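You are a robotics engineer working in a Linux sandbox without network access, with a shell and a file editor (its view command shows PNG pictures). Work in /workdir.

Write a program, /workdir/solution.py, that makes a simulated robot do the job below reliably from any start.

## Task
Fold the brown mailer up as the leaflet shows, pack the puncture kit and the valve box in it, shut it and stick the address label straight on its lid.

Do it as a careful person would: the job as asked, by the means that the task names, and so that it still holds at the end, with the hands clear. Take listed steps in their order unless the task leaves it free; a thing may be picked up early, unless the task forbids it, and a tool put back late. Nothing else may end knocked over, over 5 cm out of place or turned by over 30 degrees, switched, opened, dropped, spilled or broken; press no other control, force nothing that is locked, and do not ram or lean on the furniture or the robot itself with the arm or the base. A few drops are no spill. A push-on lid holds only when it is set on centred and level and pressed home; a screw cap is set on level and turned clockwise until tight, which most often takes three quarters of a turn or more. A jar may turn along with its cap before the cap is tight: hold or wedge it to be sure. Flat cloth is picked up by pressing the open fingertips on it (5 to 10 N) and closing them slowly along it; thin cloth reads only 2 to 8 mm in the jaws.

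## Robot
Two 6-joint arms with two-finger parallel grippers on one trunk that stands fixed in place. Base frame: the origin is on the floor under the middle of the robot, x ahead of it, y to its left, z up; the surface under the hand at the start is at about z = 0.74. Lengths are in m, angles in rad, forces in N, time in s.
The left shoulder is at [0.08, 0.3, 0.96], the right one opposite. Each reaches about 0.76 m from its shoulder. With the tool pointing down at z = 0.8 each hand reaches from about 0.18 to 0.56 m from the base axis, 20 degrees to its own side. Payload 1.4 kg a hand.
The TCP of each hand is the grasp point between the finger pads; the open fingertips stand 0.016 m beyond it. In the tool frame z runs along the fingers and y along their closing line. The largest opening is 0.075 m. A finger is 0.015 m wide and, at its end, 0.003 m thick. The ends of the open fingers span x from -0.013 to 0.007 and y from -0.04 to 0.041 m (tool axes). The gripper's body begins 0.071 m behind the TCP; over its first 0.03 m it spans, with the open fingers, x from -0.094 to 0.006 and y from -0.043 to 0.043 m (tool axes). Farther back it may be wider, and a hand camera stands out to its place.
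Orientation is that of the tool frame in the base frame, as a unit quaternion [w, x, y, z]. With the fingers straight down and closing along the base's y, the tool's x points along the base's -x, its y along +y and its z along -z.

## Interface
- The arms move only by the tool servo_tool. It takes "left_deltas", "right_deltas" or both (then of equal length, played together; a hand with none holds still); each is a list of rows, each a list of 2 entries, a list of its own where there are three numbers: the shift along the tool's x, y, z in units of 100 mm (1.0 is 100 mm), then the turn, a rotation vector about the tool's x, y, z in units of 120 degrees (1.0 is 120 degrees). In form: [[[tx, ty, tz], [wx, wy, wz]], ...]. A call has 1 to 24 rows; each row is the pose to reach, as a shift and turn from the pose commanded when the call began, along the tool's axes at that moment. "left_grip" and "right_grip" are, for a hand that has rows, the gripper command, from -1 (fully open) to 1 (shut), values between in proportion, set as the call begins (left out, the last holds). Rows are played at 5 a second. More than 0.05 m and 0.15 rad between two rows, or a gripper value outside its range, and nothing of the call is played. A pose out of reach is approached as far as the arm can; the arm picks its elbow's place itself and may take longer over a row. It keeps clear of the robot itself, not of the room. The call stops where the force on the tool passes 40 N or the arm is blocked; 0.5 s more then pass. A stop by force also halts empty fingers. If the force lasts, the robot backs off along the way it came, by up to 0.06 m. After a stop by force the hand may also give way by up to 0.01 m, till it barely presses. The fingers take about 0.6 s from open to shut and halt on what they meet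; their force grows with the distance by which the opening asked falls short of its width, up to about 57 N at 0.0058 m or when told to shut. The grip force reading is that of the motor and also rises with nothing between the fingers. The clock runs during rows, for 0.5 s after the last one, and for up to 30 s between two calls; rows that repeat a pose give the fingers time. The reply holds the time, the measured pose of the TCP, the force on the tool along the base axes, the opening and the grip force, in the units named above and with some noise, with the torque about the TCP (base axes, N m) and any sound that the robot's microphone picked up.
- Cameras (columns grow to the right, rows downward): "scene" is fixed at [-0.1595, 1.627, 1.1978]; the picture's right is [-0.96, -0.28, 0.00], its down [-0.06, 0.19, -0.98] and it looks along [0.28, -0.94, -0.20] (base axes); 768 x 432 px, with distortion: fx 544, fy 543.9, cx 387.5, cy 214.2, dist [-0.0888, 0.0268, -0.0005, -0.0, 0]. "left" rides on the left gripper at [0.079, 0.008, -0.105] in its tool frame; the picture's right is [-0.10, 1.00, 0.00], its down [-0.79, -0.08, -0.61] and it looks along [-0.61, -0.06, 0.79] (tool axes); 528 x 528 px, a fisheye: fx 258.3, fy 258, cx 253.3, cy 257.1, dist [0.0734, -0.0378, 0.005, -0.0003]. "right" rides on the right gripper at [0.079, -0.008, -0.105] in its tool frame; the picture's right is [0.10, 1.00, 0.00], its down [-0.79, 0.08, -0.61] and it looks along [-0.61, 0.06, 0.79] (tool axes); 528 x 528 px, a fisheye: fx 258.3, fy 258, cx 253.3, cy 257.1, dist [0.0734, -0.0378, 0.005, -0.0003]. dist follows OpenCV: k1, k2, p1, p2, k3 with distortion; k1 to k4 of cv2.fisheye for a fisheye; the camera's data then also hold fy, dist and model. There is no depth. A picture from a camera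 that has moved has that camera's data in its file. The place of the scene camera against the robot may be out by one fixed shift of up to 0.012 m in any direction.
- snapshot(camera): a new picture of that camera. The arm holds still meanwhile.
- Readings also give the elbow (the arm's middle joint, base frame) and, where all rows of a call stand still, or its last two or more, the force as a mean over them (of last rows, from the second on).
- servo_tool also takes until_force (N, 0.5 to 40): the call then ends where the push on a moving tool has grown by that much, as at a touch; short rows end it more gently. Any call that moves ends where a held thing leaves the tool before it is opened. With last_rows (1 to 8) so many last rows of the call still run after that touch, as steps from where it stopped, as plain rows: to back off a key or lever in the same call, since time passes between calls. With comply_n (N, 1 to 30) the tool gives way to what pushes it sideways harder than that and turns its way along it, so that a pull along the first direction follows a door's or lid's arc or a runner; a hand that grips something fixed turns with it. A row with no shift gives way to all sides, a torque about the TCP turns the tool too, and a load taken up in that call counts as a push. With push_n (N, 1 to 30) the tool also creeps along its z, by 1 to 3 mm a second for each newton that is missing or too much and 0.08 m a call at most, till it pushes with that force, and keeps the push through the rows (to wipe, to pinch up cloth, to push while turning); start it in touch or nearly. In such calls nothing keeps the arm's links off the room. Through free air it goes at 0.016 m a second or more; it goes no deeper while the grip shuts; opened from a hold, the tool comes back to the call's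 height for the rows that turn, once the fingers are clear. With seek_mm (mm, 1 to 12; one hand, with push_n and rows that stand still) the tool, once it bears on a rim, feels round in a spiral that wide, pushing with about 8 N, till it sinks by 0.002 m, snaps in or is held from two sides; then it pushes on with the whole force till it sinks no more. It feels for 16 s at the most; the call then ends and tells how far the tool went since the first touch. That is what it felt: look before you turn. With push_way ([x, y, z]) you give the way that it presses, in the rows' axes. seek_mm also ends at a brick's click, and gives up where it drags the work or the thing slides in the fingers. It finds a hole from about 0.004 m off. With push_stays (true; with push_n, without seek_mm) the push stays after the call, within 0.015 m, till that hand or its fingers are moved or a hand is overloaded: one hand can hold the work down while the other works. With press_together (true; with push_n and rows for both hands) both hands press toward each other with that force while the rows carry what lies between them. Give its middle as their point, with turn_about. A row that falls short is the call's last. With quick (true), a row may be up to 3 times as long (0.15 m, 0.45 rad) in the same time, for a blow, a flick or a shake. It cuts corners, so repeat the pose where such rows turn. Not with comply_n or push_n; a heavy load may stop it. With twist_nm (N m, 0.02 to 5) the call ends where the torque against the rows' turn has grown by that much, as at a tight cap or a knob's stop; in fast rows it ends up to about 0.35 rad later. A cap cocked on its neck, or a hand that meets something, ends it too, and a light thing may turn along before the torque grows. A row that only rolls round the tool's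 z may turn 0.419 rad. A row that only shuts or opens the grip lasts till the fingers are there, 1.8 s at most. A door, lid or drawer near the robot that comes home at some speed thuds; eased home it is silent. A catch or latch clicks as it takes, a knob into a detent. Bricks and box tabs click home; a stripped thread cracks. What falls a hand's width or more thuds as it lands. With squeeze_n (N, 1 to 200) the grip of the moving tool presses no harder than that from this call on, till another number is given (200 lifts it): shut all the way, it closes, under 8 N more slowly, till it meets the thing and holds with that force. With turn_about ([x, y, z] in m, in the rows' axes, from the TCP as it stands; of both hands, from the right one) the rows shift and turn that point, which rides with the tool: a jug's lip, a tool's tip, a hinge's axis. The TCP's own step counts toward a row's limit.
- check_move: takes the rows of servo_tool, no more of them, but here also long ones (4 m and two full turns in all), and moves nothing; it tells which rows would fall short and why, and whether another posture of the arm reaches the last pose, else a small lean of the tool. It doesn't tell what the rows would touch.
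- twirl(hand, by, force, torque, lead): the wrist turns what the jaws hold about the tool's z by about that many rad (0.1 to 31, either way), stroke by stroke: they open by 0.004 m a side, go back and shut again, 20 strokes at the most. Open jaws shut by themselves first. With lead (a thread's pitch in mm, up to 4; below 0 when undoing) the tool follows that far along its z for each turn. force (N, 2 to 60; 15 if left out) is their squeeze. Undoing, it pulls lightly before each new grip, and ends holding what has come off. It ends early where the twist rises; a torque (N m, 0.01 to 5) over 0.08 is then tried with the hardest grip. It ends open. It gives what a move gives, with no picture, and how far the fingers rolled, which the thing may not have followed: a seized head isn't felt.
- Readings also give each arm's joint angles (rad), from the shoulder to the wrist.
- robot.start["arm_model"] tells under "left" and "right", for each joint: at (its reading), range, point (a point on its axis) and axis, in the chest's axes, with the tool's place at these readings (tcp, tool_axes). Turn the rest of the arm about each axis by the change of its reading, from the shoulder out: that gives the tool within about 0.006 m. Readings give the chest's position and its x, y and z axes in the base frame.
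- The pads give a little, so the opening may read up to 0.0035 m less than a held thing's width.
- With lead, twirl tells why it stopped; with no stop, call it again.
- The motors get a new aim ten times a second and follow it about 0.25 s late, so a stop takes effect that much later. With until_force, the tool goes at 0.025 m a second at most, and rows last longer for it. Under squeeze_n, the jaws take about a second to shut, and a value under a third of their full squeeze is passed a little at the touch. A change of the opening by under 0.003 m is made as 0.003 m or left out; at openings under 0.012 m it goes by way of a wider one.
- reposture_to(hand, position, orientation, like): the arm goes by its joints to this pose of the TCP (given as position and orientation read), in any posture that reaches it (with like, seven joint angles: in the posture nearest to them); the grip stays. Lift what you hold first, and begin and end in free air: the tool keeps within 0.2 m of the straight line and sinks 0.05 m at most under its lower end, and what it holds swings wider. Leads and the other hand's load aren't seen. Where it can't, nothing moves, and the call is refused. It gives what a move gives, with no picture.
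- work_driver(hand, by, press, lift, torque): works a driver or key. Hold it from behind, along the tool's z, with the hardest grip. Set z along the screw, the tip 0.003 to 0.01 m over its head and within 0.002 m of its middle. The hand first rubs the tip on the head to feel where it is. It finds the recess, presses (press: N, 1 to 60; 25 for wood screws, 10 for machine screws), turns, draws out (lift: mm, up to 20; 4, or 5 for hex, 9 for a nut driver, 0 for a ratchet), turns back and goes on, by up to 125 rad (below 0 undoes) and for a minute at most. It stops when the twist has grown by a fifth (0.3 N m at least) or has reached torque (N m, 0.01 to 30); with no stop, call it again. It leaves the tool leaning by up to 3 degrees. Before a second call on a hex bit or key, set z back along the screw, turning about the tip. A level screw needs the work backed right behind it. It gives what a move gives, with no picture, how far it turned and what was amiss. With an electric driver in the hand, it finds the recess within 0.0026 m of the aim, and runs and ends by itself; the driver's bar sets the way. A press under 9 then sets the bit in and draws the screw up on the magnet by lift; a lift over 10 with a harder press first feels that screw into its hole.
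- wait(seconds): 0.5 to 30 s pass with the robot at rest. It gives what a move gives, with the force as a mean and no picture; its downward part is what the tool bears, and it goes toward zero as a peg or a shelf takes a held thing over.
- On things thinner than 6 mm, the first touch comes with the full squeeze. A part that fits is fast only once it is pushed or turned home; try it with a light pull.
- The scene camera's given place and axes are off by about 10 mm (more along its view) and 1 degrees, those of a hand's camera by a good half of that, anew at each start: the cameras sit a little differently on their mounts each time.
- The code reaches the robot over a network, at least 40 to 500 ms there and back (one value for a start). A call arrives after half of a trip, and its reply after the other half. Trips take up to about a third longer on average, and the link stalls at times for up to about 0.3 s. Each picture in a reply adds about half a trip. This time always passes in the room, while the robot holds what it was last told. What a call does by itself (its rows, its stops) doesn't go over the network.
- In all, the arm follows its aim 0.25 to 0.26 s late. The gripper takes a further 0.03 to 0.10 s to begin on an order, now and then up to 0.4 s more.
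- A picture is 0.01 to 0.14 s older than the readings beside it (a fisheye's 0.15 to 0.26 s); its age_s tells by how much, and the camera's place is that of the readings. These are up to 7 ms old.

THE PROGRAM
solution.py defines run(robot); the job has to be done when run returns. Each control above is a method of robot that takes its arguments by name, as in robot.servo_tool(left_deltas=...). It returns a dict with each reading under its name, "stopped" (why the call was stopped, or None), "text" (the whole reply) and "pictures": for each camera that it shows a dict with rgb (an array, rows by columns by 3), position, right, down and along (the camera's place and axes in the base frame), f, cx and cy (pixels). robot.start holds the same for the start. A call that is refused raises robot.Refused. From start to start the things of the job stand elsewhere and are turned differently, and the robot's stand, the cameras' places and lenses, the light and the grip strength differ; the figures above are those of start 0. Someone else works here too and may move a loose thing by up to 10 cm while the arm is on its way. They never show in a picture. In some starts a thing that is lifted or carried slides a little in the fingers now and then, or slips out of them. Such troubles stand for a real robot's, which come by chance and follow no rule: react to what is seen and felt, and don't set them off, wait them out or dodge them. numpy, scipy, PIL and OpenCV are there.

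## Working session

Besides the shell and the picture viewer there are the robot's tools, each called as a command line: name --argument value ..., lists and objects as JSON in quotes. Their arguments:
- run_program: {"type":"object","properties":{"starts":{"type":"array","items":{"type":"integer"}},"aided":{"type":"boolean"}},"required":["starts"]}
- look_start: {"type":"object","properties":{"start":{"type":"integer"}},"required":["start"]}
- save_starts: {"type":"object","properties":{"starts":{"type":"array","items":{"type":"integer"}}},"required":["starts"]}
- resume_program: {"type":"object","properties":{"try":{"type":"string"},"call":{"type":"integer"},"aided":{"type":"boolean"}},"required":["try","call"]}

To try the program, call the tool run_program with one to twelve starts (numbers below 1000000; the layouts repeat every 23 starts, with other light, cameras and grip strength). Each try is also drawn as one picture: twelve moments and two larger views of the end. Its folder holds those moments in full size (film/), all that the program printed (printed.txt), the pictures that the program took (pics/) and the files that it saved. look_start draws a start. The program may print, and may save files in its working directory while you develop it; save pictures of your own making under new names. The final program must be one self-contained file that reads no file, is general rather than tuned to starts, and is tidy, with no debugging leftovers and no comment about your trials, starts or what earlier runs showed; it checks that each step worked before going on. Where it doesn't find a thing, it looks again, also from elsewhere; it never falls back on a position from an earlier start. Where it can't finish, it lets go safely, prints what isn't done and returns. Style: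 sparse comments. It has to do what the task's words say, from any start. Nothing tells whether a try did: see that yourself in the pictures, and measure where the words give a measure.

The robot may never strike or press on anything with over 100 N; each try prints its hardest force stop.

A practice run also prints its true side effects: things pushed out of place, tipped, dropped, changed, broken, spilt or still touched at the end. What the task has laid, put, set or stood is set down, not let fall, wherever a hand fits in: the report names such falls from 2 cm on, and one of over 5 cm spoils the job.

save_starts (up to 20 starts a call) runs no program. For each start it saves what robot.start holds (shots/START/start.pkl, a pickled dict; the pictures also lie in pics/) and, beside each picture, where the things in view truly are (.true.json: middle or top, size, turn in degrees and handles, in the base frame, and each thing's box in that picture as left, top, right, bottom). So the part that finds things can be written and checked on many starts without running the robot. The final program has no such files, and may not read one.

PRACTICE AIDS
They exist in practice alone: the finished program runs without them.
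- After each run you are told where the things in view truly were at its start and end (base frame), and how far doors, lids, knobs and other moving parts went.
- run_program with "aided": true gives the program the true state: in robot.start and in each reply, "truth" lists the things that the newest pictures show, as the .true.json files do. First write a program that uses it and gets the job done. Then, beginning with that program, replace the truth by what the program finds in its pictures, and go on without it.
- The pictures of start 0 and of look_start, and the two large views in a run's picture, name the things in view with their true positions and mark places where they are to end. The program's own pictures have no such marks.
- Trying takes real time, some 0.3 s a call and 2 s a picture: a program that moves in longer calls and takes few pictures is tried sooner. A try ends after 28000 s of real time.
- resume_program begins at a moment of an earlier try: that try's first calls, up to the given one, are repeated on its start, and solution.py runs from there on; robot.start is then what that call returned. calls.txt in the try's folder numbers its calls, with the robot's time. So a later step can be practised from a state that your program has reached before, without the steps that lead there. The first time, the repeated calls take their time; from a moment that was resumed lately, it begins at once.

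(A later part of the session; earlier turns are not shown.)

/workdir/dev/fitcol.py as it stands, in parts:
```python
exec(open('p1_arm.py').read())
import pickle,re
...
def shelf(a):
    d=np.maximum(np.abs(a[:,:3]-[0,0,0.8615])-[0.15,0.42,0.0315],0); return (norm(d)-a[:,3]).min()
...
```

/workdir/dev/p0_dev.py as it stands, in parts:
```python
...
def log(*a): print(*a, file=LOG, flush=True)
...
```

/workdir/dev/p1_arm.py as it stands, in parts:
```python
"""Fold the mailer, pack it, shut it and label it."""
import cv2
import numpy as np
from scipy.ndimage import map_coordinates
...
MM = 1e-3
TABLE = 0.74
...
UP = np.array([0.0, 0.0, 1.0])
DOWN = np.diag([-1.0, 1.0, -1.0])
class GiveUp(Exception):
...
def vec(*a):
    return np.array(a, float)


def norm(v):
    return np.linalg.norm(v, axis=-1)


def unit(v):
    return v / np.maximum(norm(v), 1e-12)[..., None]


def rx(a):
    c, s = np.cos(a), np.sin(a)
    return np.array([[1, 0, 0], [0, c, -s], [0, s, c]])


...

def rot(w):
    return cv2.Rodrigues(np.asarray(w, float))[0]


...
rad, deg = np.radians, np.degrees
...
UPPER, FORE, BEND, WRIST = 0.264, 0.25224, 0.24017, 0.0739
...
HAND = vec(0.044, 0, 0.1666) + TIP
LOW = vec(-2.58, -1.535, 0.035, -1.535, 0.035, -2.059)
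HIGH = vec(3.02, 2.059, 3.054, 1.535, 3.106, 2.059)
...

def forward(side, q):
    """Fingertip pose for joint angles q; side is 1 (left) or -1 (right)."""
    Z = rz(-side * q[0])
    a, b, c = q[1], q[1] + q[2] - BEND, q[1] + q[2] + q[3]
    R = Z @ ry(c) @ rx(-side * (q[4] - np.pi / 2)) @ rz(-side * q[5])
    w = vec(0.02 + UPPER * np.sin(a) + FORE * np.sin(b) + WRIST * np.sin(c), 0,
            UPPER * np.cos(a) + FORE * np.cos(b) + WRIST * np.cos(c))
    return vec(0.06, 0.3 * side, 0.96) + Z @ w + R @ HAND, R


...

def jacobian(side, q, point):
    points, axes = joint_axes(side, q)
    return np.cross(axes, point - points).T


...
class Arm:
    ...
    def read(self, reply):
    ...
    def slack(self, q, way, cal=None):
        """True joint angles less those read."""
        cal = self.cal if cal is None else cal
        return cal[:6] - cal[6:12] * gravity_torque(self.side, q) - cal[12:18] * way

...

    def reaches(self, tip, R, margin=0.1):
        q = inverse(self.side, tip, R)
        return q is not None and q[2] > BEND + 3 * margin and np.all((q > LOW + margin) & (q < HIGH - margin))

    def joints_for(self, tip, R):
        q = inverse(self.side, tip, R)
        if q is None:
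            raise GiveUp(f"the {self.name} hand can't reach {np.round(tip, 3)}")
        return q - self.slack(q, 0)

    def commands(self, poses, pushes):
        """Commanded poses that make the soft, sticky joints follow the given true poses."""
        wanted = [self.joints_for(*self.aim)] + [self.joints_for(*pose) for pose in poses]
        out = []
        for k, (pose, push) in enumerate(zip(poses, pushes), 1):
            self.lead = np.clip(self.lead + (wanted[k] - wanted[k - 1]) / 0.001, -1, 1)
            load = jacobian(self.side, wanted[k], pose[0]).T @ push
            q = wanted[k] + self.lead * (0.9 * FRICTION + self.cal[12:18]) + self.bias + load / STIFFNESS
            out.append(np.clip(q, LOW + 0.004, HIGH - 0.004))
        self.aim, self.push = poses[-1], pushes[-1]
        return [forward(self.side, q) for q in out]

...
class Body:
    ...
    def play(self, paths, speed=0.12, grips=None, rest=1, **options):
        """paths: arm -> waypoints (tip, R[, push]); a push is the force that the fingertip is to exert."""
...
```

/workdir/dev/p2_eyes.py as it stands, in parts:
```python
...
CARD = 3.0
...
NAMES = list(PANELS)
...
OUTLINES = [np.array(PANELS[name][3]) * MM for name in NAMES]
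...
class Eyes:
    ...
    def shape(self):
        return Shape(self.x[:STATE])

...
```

```bash
cd /workdir/dev
python3 - <<'E'
s=open('p1_arm.py').read()
a=s.index('def rx(a)'); b=s.index('def rot(w)')
s=s[:a]+'''def about(k, angle):
    """Rotation matrices about axis k, for one angle or an array of them."""
    i, j = (k + 1) % 3, (k + 2) % 3
    R = np.zeros(np.shape(angle) + (3, 3))
    R[..., k, k] = 1
    R[..., i, i] = R[..., j, j] = np.cos(angle)
    R[..., j, i] = np.sin(angle)
    R[..., i, j] = -R[..., j, i]
    return R


rx, ry, rz = (partial(about, k) for k in range(3))


def apply(R, v):
    return (R @ v[..., None])[..., 0]


'''+s[b:]
s=s.replace('import cv2\n','from functools import partial\nfrom heapq import heappop, heappush\nfrom itertools import product\n\nimport cv2\n')
a=s.index('def forward('); b=s.index('def jacobian(')
s=s[:a]+'''def foot(side):
    return vec(0.06, 0.3 * side, 0.96)


def chain(side, q):
    """A point on each joint's axis, the axes, and the tool's orientation; side is 1 (left) or -1 (right)."""
    Z = rz(-side * q[..., 0])
    shoulder = foot(side) + 0.02 * Z[..., 0]
    elbow = shoulder + UPPER * (Z @ ry(q[..., 1]))[..., 2]
    knuckle = elbow + FORE * (Z @ ry(q[..., 1] + q[..., 2] - BEND))[..., 2]
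    A = Z @ ry(q[..., 1] + q[..., 2] + q[..., 3])
    wrist = knuckle + WRIST * A[..., 2]
    R = A @ rx(-side * (q[..., 4] - np.pi / 2)) @ rz(-side * q[..., 5])
    points = np.stack([shoulder - 0.02 * Z[..., 0], shoulder, elbow, knuckle, wrist, wrist], -2)
    return points, np.stack([-side * Z[..., 2], Z[..., 1], Z[..., 1], Z[..., 1], -side * A[..., 0], -side * R[..., 2]], -2), R


def forward(side, q):
    """Fingertip pose for joint angles q."""
    points, _, R = chain(side, q)
    return points[..., 5, :] + R @ HAND, R


def inverse(side, tip, R):
    """Joint angles for a fingertip pose; the elbow is left straight where it is out of reach."""
    w = tip - R @ HAND - foot(side)
    heading = np.arctan2(w[..., 1], w[..., 0])
    B = rz(-heading) @ R
    c = np.arctan2(B[..., 0, 2], B[..., 2, 2]) % (2 * np.pi)
    C = ry(-c) @ B
    r, z = norm(w[..., :2]) - 0.02 - WRIST * np.sin(c), w[..., 2] - WRIST * np.cos(c)
    e = np.arccos(np.clip((r * r + z * z - UPPER ** 2 - FORE ** 2) / (2 * UPPER * FORE), -1, 1))
    a = np.arctan2(r, z) - np.arctan2(FORE * np.sin(e), UPPER + FORE * np.cos(e))
    return np.stack([-side * heading, a, e + BEND, c - a - e - BEND,
                     np.pi / 2 - side * np.arctan2(-C[..., 1, 2], C[..., 2, 2]),
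                     -side * np.arctan2(-C[..., 0, 1], C[..., 0, 0])], -1)


def leeway(q):
    """How far the joints are from their stops and the elbow from straight, in rad."""
    return np.minimum(np.minimum(q - LOW, HIGH - q).min(-1), (q[..., 2] - BEND) / 4 - 0.02)


def joint_axes(side, q):
    return chain(side, q)[:2]


'''+s[b:]
a=s.index('    def reaches('); b=s.index('    def commands(')
s=s[:a]+'''    def reaches(self, tip, R, margin=0.1):
        return leeway(inverse(self.side, tip, R)) > margin

    def joints_for(self, tip, R):
        q = inverse(self.side, tip, R)
        if leeway(q) < -0.019:
            raise GiveUp(f"the {self.name} hand can't reach {np.round(tip, 3)}")
        return q - self.slack(q, 0)

'''+s[b:]
open('p1_arm.py','w').write(s)
E
cat > p3_room.py <<'E'


# ---------------------------------------------------------------- keeping clear

# Balls (x, y, z, radius) in mm from the fingertip, in the tool's axes.
FINGER_BALLS = vec((0, 2, -4, 4), (0, 3, -15, 6), (-10, 3, -22, 6), (-2, 6, -32, 8), (-20, 5, -36, 7), (-4, 10, -50, 10),
                   (-22, 9, -52, 9), (-40, 6, -50, 8), (-6, 13, -72, 13), (-30, 13, -72, 13), (-55, 10, -70, 11),
                   (-72, 8, -72, 9), (-87, 6, -76, 7))
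BODY_BALLS = vec(*[(x, y, -102, 16) for x in (-79, -56, -32, -9) for y in (-28, 0, 28)],
                 (0, 0, -141, 11), (30, 0, -139, 13), (60, 0, -137, 14), (91, 0, -135, 22),
                 (-44, 0, -135, 29), (-44, 0, -160, 29), (-44, 0, -185, 29))
RADII = np.r_[FINGER_BALLS[:, 3], FINGER_BALLS[:, 3], BODY_BALLS[:, 3], 33, 33, 34, [36] * 7] * MM
FINGERS = 2 * len(FINGER_BALLS)
LINK = np.arange(len(RADII)) >= FINGERS + len(BODY_BALLS) - 4
# The robot keeps its own links farther apart than it does its hands.
KEEP_OFF = 0.014 * LINK
WIDE = 0.075


def balls(side, q, gap):
    """Centres of the balls that cover a hand and its forearm."""
    points, axes, R = chain(side, q)
    finger = FINGER_BALLS[:, :3] * MM + vec(0, gap / 2, 0)
    local = np.vstack([finger, finger * vec(1, -1, 1), BODY_BALLS[:, :3] * MM]) + HAND
    elbow, knuckle, wrist = (points[..., k, None, :] for k in (2, 3, 4))
    return np.concatenate([wrist + local @ np.swapaxes(R, -1, -2),
                           wrist - side * axes[..., 4, None, :] * vec([0.045], [0.062]), (wrist + knuckle) / 2,
                           knuckle + (elbow - knuckle) * np.linspace(0, 1, 7)[:, None]], -2)


class Block:
    """An upright box."""

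    def __init__(self, x, y, yaw, size, floor=TABLE):
        self.centre, self.yaw, self.half = vec(x, y, floor + size[2] / 2), yaw, vec(*size) / 2

    def distance(self, points):
        return norm(np.maximum(np.abs((points - self.centre) @ rz(self.yaw)) - self.half, 0))


SHELF = Block(0, 0, 0, (0.3, 0.84, 0.063), 0.83)


def card_distance(shape, points, without=()):
    best = np.full(points.shape[:-1], np.inf)
    for k, outline in enumerate(OUTLINES):
        if NAMES[k] not in without:
            local = (points - shape.t[k]) @ shape.R[k]
            along = unit(np.roll(outline, -1, 0) - outline)
            normal = np.c_[along[:, 1], -along[:, 0]]
            beyond = (local[..., :2] @ normal.T - (outline * normal).sum(1)).max(-1)
            best = np.minimum(best, np.hypot(np.maximum(beyond, 0), local[..., 2]))
    return best - CARD / 2 * MM


def apart(a, b):
    """Least room between two arms' balls; b may hold several poses."""
    pad = RADII + KEEP_OFF
    b = b.reshape(-1, 3)
    squares = (a * a).sum(-1)[..., None] + (b * b).sum(-1) - 2 * a @ b.T
    return (np.sqrt(np.maximum(squares, 0)) - pad[:, None] - np.resize(pad, len(b))).min((-1, -2))


class Room:
    """What the arms must stay clear of, and ways round it."""

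    def __init__(self, body, eyes):
        self.body, self.eyes = body, eyes
        self.blocks = {}

    def other(self, arm):
        return self.body.arms[arm.side > 0]

    def standing(self, arm):
        return balls(arm.side, inverse(arm.side, *arm.aim), arm.gap)

    def free(self, centres, without=()):
        """Room between the balls and everything but the mailer, the other arm and, for fingers, the table."""
        room = SHELF.distance(centres) - 0.012
        room[..., FINGERS:] = np.minimum(room, centres[..., 2] - TABLE)[..., FINGERS:]
        for name, block in self.blocks.items():
            if name not in without:
                room = np.minimum(room, block.distance(centres))
        return (room - RADII).min(-1)

    def clearance(self, arm, q, gap, without=()):
        centres = balls(arm.side, q, gap)
        near = np.minimum(card_distance(self.eyes.shape, centres, without), centres[..., 2] - TABLE) - RADII
        return np.minimum.reduce([near.min(-1), self.free(centres, without), apart(centres, self.standing(self.other(arm)))])

    def home(self, arm):
        return vec(0.27, 0.34 * arm.side, 0.97), DOWN

    def route(self, arm, goal, gap, without=(), margin=0.018):
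        """Joint angles along a short way to the goal that keeps clear; it may be tight only near its ends."""
        side, poses = arm.side, [arm.aim, goal, self.home(arm)]
        for (tip, R), length in product(poses[:2], (0.03, 0.07, 0.13, 0.22)):
            back = unit((foot(side) - tip) * vec(1, 1, 0))
            for way in (UP, -R[:, 2], unit(UP + back), unit(UP - self.eyes.shape.R[0][:, 1])):
                poses.append((tip + length * way, R))
            poses.append((tip + length * UP + 0.3 * length * back, ry(0) @ tool(np.arctan2(-back[1], -back[0]), rad(25))))
        nodes = np.array([inverse(side, *pose) for pose in poses])
        nodes = np.vstack([nodes[:2], nodes[2:][leeway(nodes[2:]) > 0.03]])
        ends = balls(side, nodes[:2], gap)
        tight = self.clearance(arm, nodes[:2], gap, without) - 1.5 * MM
        marks = balls(side, nodes, gap)[:, [0, FINGERS - 1, FINGERS + 15, -10]]
        lengths = norm(marks[:, None] - marks[None]).max(-1) + 0.02 * norm(nodes[:, None] - nodes[None])

        def steps(i, j):
            return nodes[i] + np.linspace(0, 1, int(lengths[i, j] / 0.008) + 2)[1:, None] * (nodes[j] - nodes[i])

        def lack(i, j):
            q = steps(i, j)
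            gone = norm(balls(side, q, gap)[:, None, :FINGERS] - ends[None, :, :FINGERS]).max(-1)
            needed = np.minimum(margin, (tight + 0.12 * gone).min(1))
            return max(0, (needed - self.clearance(arm, q, gap, without)).max())

        queue, reached = [(0, 0, False, [0])], set()
        while True:
            _, cost, checked, way = heappop(queue)
            if way[-1] in reached:
                continue
            if not checked and len(way) > 1:
                cost += 100 * lack(*way[-2:])
                heappush(queue, (cost + lengths[way[-1], 1], cost, True, way))
                continue
            if way[-1] == 1:
                log("   route", way, "cost %.2f" % cost, "tight", tight * 1e3)  # DEV
                return np.vstack([steps(i, j) for i, j in zip(way, way[1:])])
            reached.add(way[-1])
            for j in set(range(len(nodes))) - reached:
                onward = cost + lengths[way[-1], j] + 0.02
                heappush(queue, (onward + lengths[j, 1], onward, False, way + [j]))

    def go(self, arm, tip, R, gap=None, without=(), speed=0.14):
        """Take the hand to a pose through free air, opening it to gap on the way."""
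        gap = arm.gap if gap is None else gap
        way = self.route(arm, (tip, R), gap, without)
        self.body.play({arm: list(zip(*forward(arm.side, way)))}, speed, {arm: 1 - 2 * gap / WIDE})


def tool(heading=0.0, pitch=0.0, lean=0.0):
    """Fingers down, the gripper's bulge toward heading; pitch swings the fingertips that way, lean to its left."""
    return rz(heading) @ rx(lean) @ ry(-pitch) @ DOWN
E
sed -i 's/ry(0) @ tool(/tool(/' p3_room.py
cat > build.sh <<'E'
#!/bin/bash
cd /workdir/dev
cat p1_arm.py p0_dev.py p2_eyes.py p3_room.py "$@" > ../solution.py
python3 -c "import ast;ast.parse(open('../solution.py').read())"
E
python3 - <<'E'
exec(open('/workdir/dev/p1_arm.py').read())
import time
q=np.array([[0.3,0.4,1.5,1.2,1.4,0.3],[0.819, 0.391,1.452, 1.297, 1.574, 0.813]])
print(forward(-1,q)[0], inverse(-1,*forward(-1,q)))
t=time.time()
for i in range(1000): inverse(1,*forward(1,q[0]))
print(time.time()-t)
E
```

```text
[[ 0.37425571 -0.15688958  0.92756864]
 [ 0.27126028 -0.02810356  0.93934742]] [[0.3   0.4   1.5   1.2   1.4   0.3  ]
 [0.819 0.391 1.452 1.297 1.574 0.813]]
0.18651509284973145
```

```bash
cd /workdir && ls -la dev && cat dev/build.sh && cat dev/p1_arm.py
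```

```text
total 148
drwxr-xr-x 2 agent agent  4096 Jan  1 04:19 .
drwxr-xr-x 8 agent agent  4096 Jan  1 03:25 ..
-rw-r--r-- 1 agent agent   969 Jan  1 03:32 an1.py
-rw-r--r-- 1 agent agent  2157 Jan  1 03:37 an2.py
-rw-r--r-- 1 agent agent  2443 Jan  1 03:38 an3.py
-rw-r--r-- 1 agent agent  2548 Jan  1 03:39 an4.py
-rw-r--r-- 1 agent agent  1046 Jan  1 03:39 an5.py
-rw-r--r-- 1 agent agent  5368 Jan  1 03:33 base0.py
-rwxr-xr-x 1 agent agent   161 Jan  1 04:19 build.sh
-rw-r--r-- 1 agent agent   911 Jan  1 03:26 e1.py
-rw-r--r-- 1 agent agent  1038 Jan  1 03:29 e2.py
-rw-r--r-- 1 agent agent  1316 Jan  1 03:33 e3.py
-rw-r--r-- 1 agent agent   797 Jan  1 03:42 e4.py
-rw-r--r-- 1 agent agent   941 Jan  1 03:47 e5.py
-rw-r--r-- 1 agent agent  1628 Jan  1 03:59 e6.py
-rw-r--r-- 1 agent agent  2159 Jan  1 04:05 e7.py
-rw-r--r-- 1 agent agent  1236 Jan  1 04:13 e8.py
-rw-r--r-- 1 agent agent  1236 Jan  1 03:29 fitarm.py
-rw-r--r-- 1 agent agent  2723 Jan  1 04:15 fitcol.py
-rw-r--r-- 1 agent agent  2232 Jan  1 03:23 geo.py
-rw-r--r-- 1 agent agent  1383 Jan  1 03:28 lay.py
-rw-r--r-- 1 agent agent  1096 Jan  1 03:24 meas.py
-rw-r--r-- 1 agent agent  2393 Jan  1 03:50 p0_dev.py
-rw-r--r-- 1 agent agent 11993 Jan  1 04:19 p1_arm.py
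-rw-r--r-- 1 agent agent 14119 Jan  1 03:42 p2_eyes.py
-rw-r--r-- 1 agent agent  6983 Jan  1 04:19 p3_room.py
-rw-r--r-- 1 agent agent  1011 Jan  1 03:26 show.py
-rw-r--r-- 1 agent agent  4652 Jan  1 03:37 vis0.py
-rw-r--r-- 1 agent agent  1179 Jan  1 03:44 x_common.py
#!/bin/bash
cd /workdir/dev
cat p1_arm.py p0_dev.py p2_eyes.py p3_room.py "$@" > ../solution.py
python3 -c "import ast;ast.parse(open('../solution.py').read())"
"""Fold the mailer, pack it, shut it and label it."""
from functools import partial
from heapq import heappop, heappush
from itertools import product

import cv2
import numpy as np
from scipy.ndimage import map_coordinates
from scipy.spatial.transform import Rotation

MM = 1e-3
TABLE = 0.74
HANDS = ("left", "right")
UP = np.array([0.0, 0.0, 1.0])
DOWN = np.diag([-1.0, 1.0, -1.0])


class GiveUp(Exception):
    pass


def vec(*a):
    return np.array(a, float)


def norm(v):
    return np.linalg.norm(v, axis=-1)


def unit(v):
    return v / np.maximum(norm(v), 1e-12)[..., None]


def about(k, angle):
    """Rotation matrices about axis k, for one angle or an array of them."""
    i, j = (k + 1) % 3, (k + 2) % 3
    R = np.zeros(np.shape(angle) + (3, 3))
    R[..., k, k] = 1
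    R[..., i, i] = R[..., j, j] = np.cos(angle)
    R[..., j, i] = np.sin(angle)
    R[..., i, j] = -R[..., j, i]
    return R


rx, ry, rz = (partial(about, k) for k in range(3))


def apply(R, v):
    return (R @ v[..., None])[..., 0]


def rot(w):
    return cv2.Rodrigues(np.asarray(w, float))[0]


def rotvec(R):
    return Rotation.from_matrix(R).as_rotvec()


rad, deg = np.radians, np.degrees


# ---------------------------------------------------------------- arms

UPPER, FORE, BEND, WRIST = 0.264, 0.25224, 0.24017, 0.0739
TIP = vec(0, 0, 0.016)
HAND = vec(0.044, 0, 0.1666) + TIP
LOW = vec(-2.58, -1.535, 0.035, -1.535, 0.035, -2.059)
HIGH = vec(3.02, 2.059, 3.054, 1.535, 3.106, 2.059)
STIFFNESS = vec(80, 80, 80, 14, 20, 10)
FRICTION = vec(4.2, 12, 10, 6.5, 5.5, 6) * 1e-3
# Per arm: joint offsets, sag, backlash, camera shift, camera turn.
CAL_MEAN = np.r_[np.zeros(6), 0, 1.3e-3, 2e-3, 0.013, 0.015, 0, 3e-3, 1e-3, 1e-3, 3e-3, 2e-3, 7e-3, np.zeros(6)]
CAL_SD = np.r_[[0.03] * 6, 1e-5, 1e-3, 2e-3, 8e-3, 0.01, 1e-5, [2e-3] * 5, 3e-3, [3.5e-3] * 3, [7e-3] * 3]


def foot(side):
    return vec(0.06, 0.3 * side, 0.96)


def chain(side, q):
    """A point on each joint's axis, the axes, and the tool's orientation; side is 1 (left) or -1 (right)."""
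    Z = rz(-side * q[..., 0])
    shoulder = foot(side) + 0.02 * Z[..., 0]
    elbow = shoulder + UPPER * (Z @ ry(q[..., 1]))[..., 2]
    knuckle = elbow + FORE * (Z @ ry(q[..., 1] + q[..., 2] - BEND))[..., 2]
    A = Z @ ry(q[..., 1] + q[..., 2] + q[..., 3])
    wrist = knuckle + WRIST * A[..., 2]
    R = A @ rx(-side * (q[..., 4] - np.pi / 2)) @ rz(-side * q[..., 5])
    points = np.stack([shoulder - 0.02 * Z[..., 0], shoulder, elbow, knuckle, wrist, wrist], -2)
    return points, np.stack([-side * Z[..., 2], Z[..., 1], Z[..., 1], Z[..., 1], -side * A[..., 0], -side * R[..., 2]], -2), R


def forward(side, q):
    """Fingertip pose for joint angles q."""
    points, _, R = chain(side, q)
    return points[..., 5, :] + R @ HAND, R


def inverse(side, tip, R):
    """Joint angles for a fingertip pose; the elbow is left straight where it is out of reach."""
    w = tip - R @ HAND - foot(side)
    heading = np.arctan2(w[..., 1], w[..., 0])
    B = rz(-heading) @ R
    c = np.arctan2(B[..., 0, 2], B[..., 2, 2]) % (2 * np.pi)
    C = ry(-c) @ B
    r, z = norm(w[..., :2]) - 0.02 - WRIST * np.sin(c), w[..., 2] - WRIST * np.cos(c)
    e = np.arccos(np.clip((r * r + z * z - UPPER ** 2 - FORE ** 2) / (2 * UPPER * FORE), -1, 1))
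    a = np.arctan2(r, z) - np.arctan2(FORE * np.sin(e), UPPER + FORE * np.cos(e))
    return np.stack([-side * heading, a, e + BEND, c - a - e - BEND,
                     np.pi / 2 - side * np.arctan2(-C[..., 1, 2], C[..., 2, 2]),
                     -side * np.arctan2(-C[..., 0, 1], C[..., 0, 0])], -1)


def leeway(q):
    """How far the joints are from their stops and the elbow from straight, in rad."""
    return np.minimum(np.minimum(q - LOW, HIGH - q).min(-1), (q[..., 2] - BEND) / 4 - 0.02)


def joint_axes(side, q):
    return chain(side, q)[:2]


def jacobian(side, q, point):
    points, axes = joint_axes(side, q)
    return np.cross(axes, point - points).T


def gravity_torque(side, q):
    points, axes = joint_axes(side, q)
    tip, R = forward(side, q)
    centres = [(points[k] + points[k + 1]) / 2 for k in (1, 2, 3)] + [points[4], tip + R @ vec(-0.044, 0, -0.126)]
    torque = np.zeros(6)
    for k, (mass, centre) in enumerate(zip((1.47, 0.98, 0.47, 0.4, 0.8), centres)):
        torque[:k + 2] += 9.81 * mass * np.cross(axes, centre - points)[:k + 2, 2]
    return torque


class Arm:
    def __init__(self, name, start):
        self.name, self.side = name, 1 if name == "left" else -1
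        self.cal = CAL_MEAN.copy()
        self.way = np.zeros(6)
        self.bias = np.zeros(6)
        self.lead = np.zeros(6)
        self.push = np.zeros(3)
        self.grip = -1.0
        model, picture = start["arm_model"][name], start["pictures"][name]
        R = Rotation.from_matrix(np.array(model["tool_axes"]).T).as_matrix()
        tip = np.array(model["tcp"]) + vec(0, 0, 0.96) + R @ TIP
        self.command = tip, R
        self.q = inverse(self.side, tip, R)
        self.aim = self.command
        view = View(picture)
        self.mount = R.T @ (view.p - tip), R.T @ view.R
        self.read(start)

    def read(self, reply):
        q = np.array(reply[self.name + "_joint angles"])[[0, 1, 3, 4, 5, 6]]
        tip, R = forward(self.side, q)
        tcp = tip - R @ TIP
        J = jacobian(self.side, q, tcp)
        q = q + J.T @ np.linalg.solve(J @ J.T + 0.02 * np.eye(3), np.array(reply[self.name + "_position"]) - tcp)
        step = q - self.q
        self.way = np.clip(self.way + np.where(np.abs(step) > 0.0015, step / 0.005, 0), -1, 1)
        self.q = q
        self.gap = reply[self.name + "_finger_gap"]
        self.force = np.array(reply[self.name + "_force"])

    def slack(self, q, way, cal=None):
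        """True joint angles less those read."""
        cal = self.cal if cal is None else cal
        return cal[:6] - cal[6:12] * gravity_torque(self.side, q) - cal[12:18] * way

    @property
    def pose(self):
        return forward(self.side, self.q + self.slack(self.q, self.way))

    @property
    def tip(self):
        return self.pose[0]

    def reaches(self, tip, R, margin=0.1):
        return leeway(inverse(self.side, tip, R)) > margin

    def joints_for(self, tip, R):
        q = inverse(self.side, tip, R)
        if leeway(q) < -0.019:
            raise GiveUp(f"the {self.name} hand can't reach {np.round(tip, 3)}")
        return q - self.slack(q, 0)

    def commands(self, poses, pushes):
        """Commanded poses that make the soft, sticky joints follow the given true poses."""
        wanted = [self.joints_for(*self.aim)] + [self.joints_for(*pose) for pose in poses]
        out = []
        for k, (pose, push) in enumerate(zip(poses, pushes), 1):
            self.lead = np.clip(self.lead + (wanted[k] - wanted[k - 1]) / 0.001, -1, 1)
            load = jacobian(self.side, wanted[k], pose[0]).T @ push
            q = wanted[k] + self.lead * (0.9 * FRICTION + self.cal[12:18]) + self.bias + load / STIFFNESS
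            out.append(np.clip(q, LOW + 0.004, HIGH - 0.004))
        self.aim, self.push = poses[-1], pushes[-1]
        return [forward(self.side, q) for q in out]

    def rows(self, commands):
        tip0, R0 = self.command
        tcp0 = tip0 - R0 @ TIP
        return [[list(R0.T @ (tip - R @ TIP - tcp0) / 0.1), list(rotvec(R0.T @ R) / rad(120))] for tip, R in commands]

    def miss(self):
        """Joint angles still to go to the aim."""
        return self.joints_for(*self.aim) + self.cal[12:18] * self.way - self.q


def resample(tracks, speed, rest=1):
    """Equal-length tracks of (tip, R, push) waypoints, cut into rows that ease in and out."""
    spans = np.full(len(tracks[0]) - 1, 1e-3)
    for track in tracks:
        for k, (a, b) in enumerate(zip(track, track[1:])):
            spans[k] = max(spans[k], norm(b[0] - a[0]) / (speed / 5), norm(rotvec(a[1].T @ b[1])) / min(speed + 0.03, 0.11),
                           norm(b[2] - a[2]) / 2.5)
    marks = np.r_[0, np.cumsum(spans)]
    ramp = min(speed / 0.03, marks[-1] ** 0.5)
    count = int(np.ceil(marks[-1] + ramp))
    pace = np.minimum(1, np.minimum(np.arange(count) + 1, count - np.arange(count)) / (ramp + 1))
    along = np.r_[np.cumsum(pace) / pace.sum() * marks[-1], [marks[-1]] * rest]
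    out = []
    for track in tracks:
        rows = []
        for s in along:
            k = min(np.searchsorted(marks, s, side="right") - 1, len(spans) - 1)
            t, a, b = (s - marks[k]) / spans[k], track[k], track[k + 1]
            rows.append((a[0] + t * (b[0] - a[0]), a[1] @ rot(t * rotvec(a[1].T @ b[1])), a[2] + t * (b[2] - a[2])))
        out.append(rows)
    return out


class Body:
    """Both arms, moved in true fingertip poses."""

    def __init__(self, robot):
        self.robot = robot
        self.left, self.right = self.arms = [Arm(name, robot.start) for name in HANDS]
        self.sounds = []

    def take(self, reply):
        for arm in self.arms:
            arm.read(reply)
        self.reply = reply

    def play(self, paths, speed=0.12, grips=None, rest=1, **options):
        """paths: arm -> waypoints (tip, R[, push]); a push is the force that the fingertip is to exert."""
        arms = list(paths)
        tracks = [[(*arm.aim, arm.push)] + [(w[0], w[1], w[2] if len(w) > 2 else np.zeros(3)) for w in paths[arm]]
                  for arm in arms]
        commands = {arm: arm.commands([r[:2] for r in rows], [r[2] for r in rows])
                    for arm, rows in zip(arms, resample(tracks, speed, rest))}
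        for arm, grip in (grips or {}).items():
            arm.grip = float(np.clip(grip, -1, 1))
        return self.send(commands, **options)

    def send(self, commands, **options):
        count = len(next(iter(commands.values())))
        for part in np.array_split(np.arange(count), -(-count // 24)):
            call = dict(options)
            for arm, poses in commands.items():
                call[arm.name + "_deltas"] = arm.rows([poses[k] for k in part])
                call[arm.name + "_grip"] = arm.grip
                arm.command = poses[part[-1]]
            self.take(self.robot.servo_tool(**call))
            trace(self, list(commands))  # DEV
            if self.reply["stopped"] or "out of reach" in self.reply["text"]:
                for arm in commands:
                    self.lost(arm)
                return False
        return True

    def lost(self, arm):
        """After a call that was cut short, take the command to lie where the arm is."""
        arm.command = forward(arm.side, arm.q)
        arm.aim, arm.push, arm.lead = arm.pose, np.zeros(3), np.zeros(6)

    def move(self, arm, tip, R=None, push=(0, 0, 0), grip=None, **options):
        R = arm.aim[1] if R is None else R
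        return self.play({arm: [(tip, R, vec(*push))]}, grips=None if grip is None else {arm: grip}, **options)

    def shift(self, arm, by, **options):
        return self.move(arm, arm.aim[0] + by, **options)

    def settle(self, *arms, within=1.2 * MM, tries=3):
        """In free air: nudge each joint on through its friction till the fingertip is at its aim."""
        for _ in range(tries):
            commands = {}
            for arm in arms:
                if norm(arm.tip - arm.aim[0]) < within:
                    continue
                miss = arm.miss()
                moving = np.abs(miss) > 0.0012
                onward = moving & (np.sign(miss) == np.sign(arm.lead))
                arm.bias = np.clip(arm.bias + np.where(onward, 0.8, 0.4 * moving) * miss, -0.03, 0.03)
                arm.lead = np.where(moving, np.sign(miss), arm.lead)
                commands[arm] = arm.commands([arm.aim], [arm.push]) * 2
            if not commands:
                break
            self.send(commands)

    def rebase(self, arm, cal):
        """A new calibration; the aim is renamed so that the arm stays put."""
        q = arm.joints_for(*arm.aim)
        arm.cal = cal
        arm.aim = forward(arm.side, q + arm.slack(q, 0))
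```

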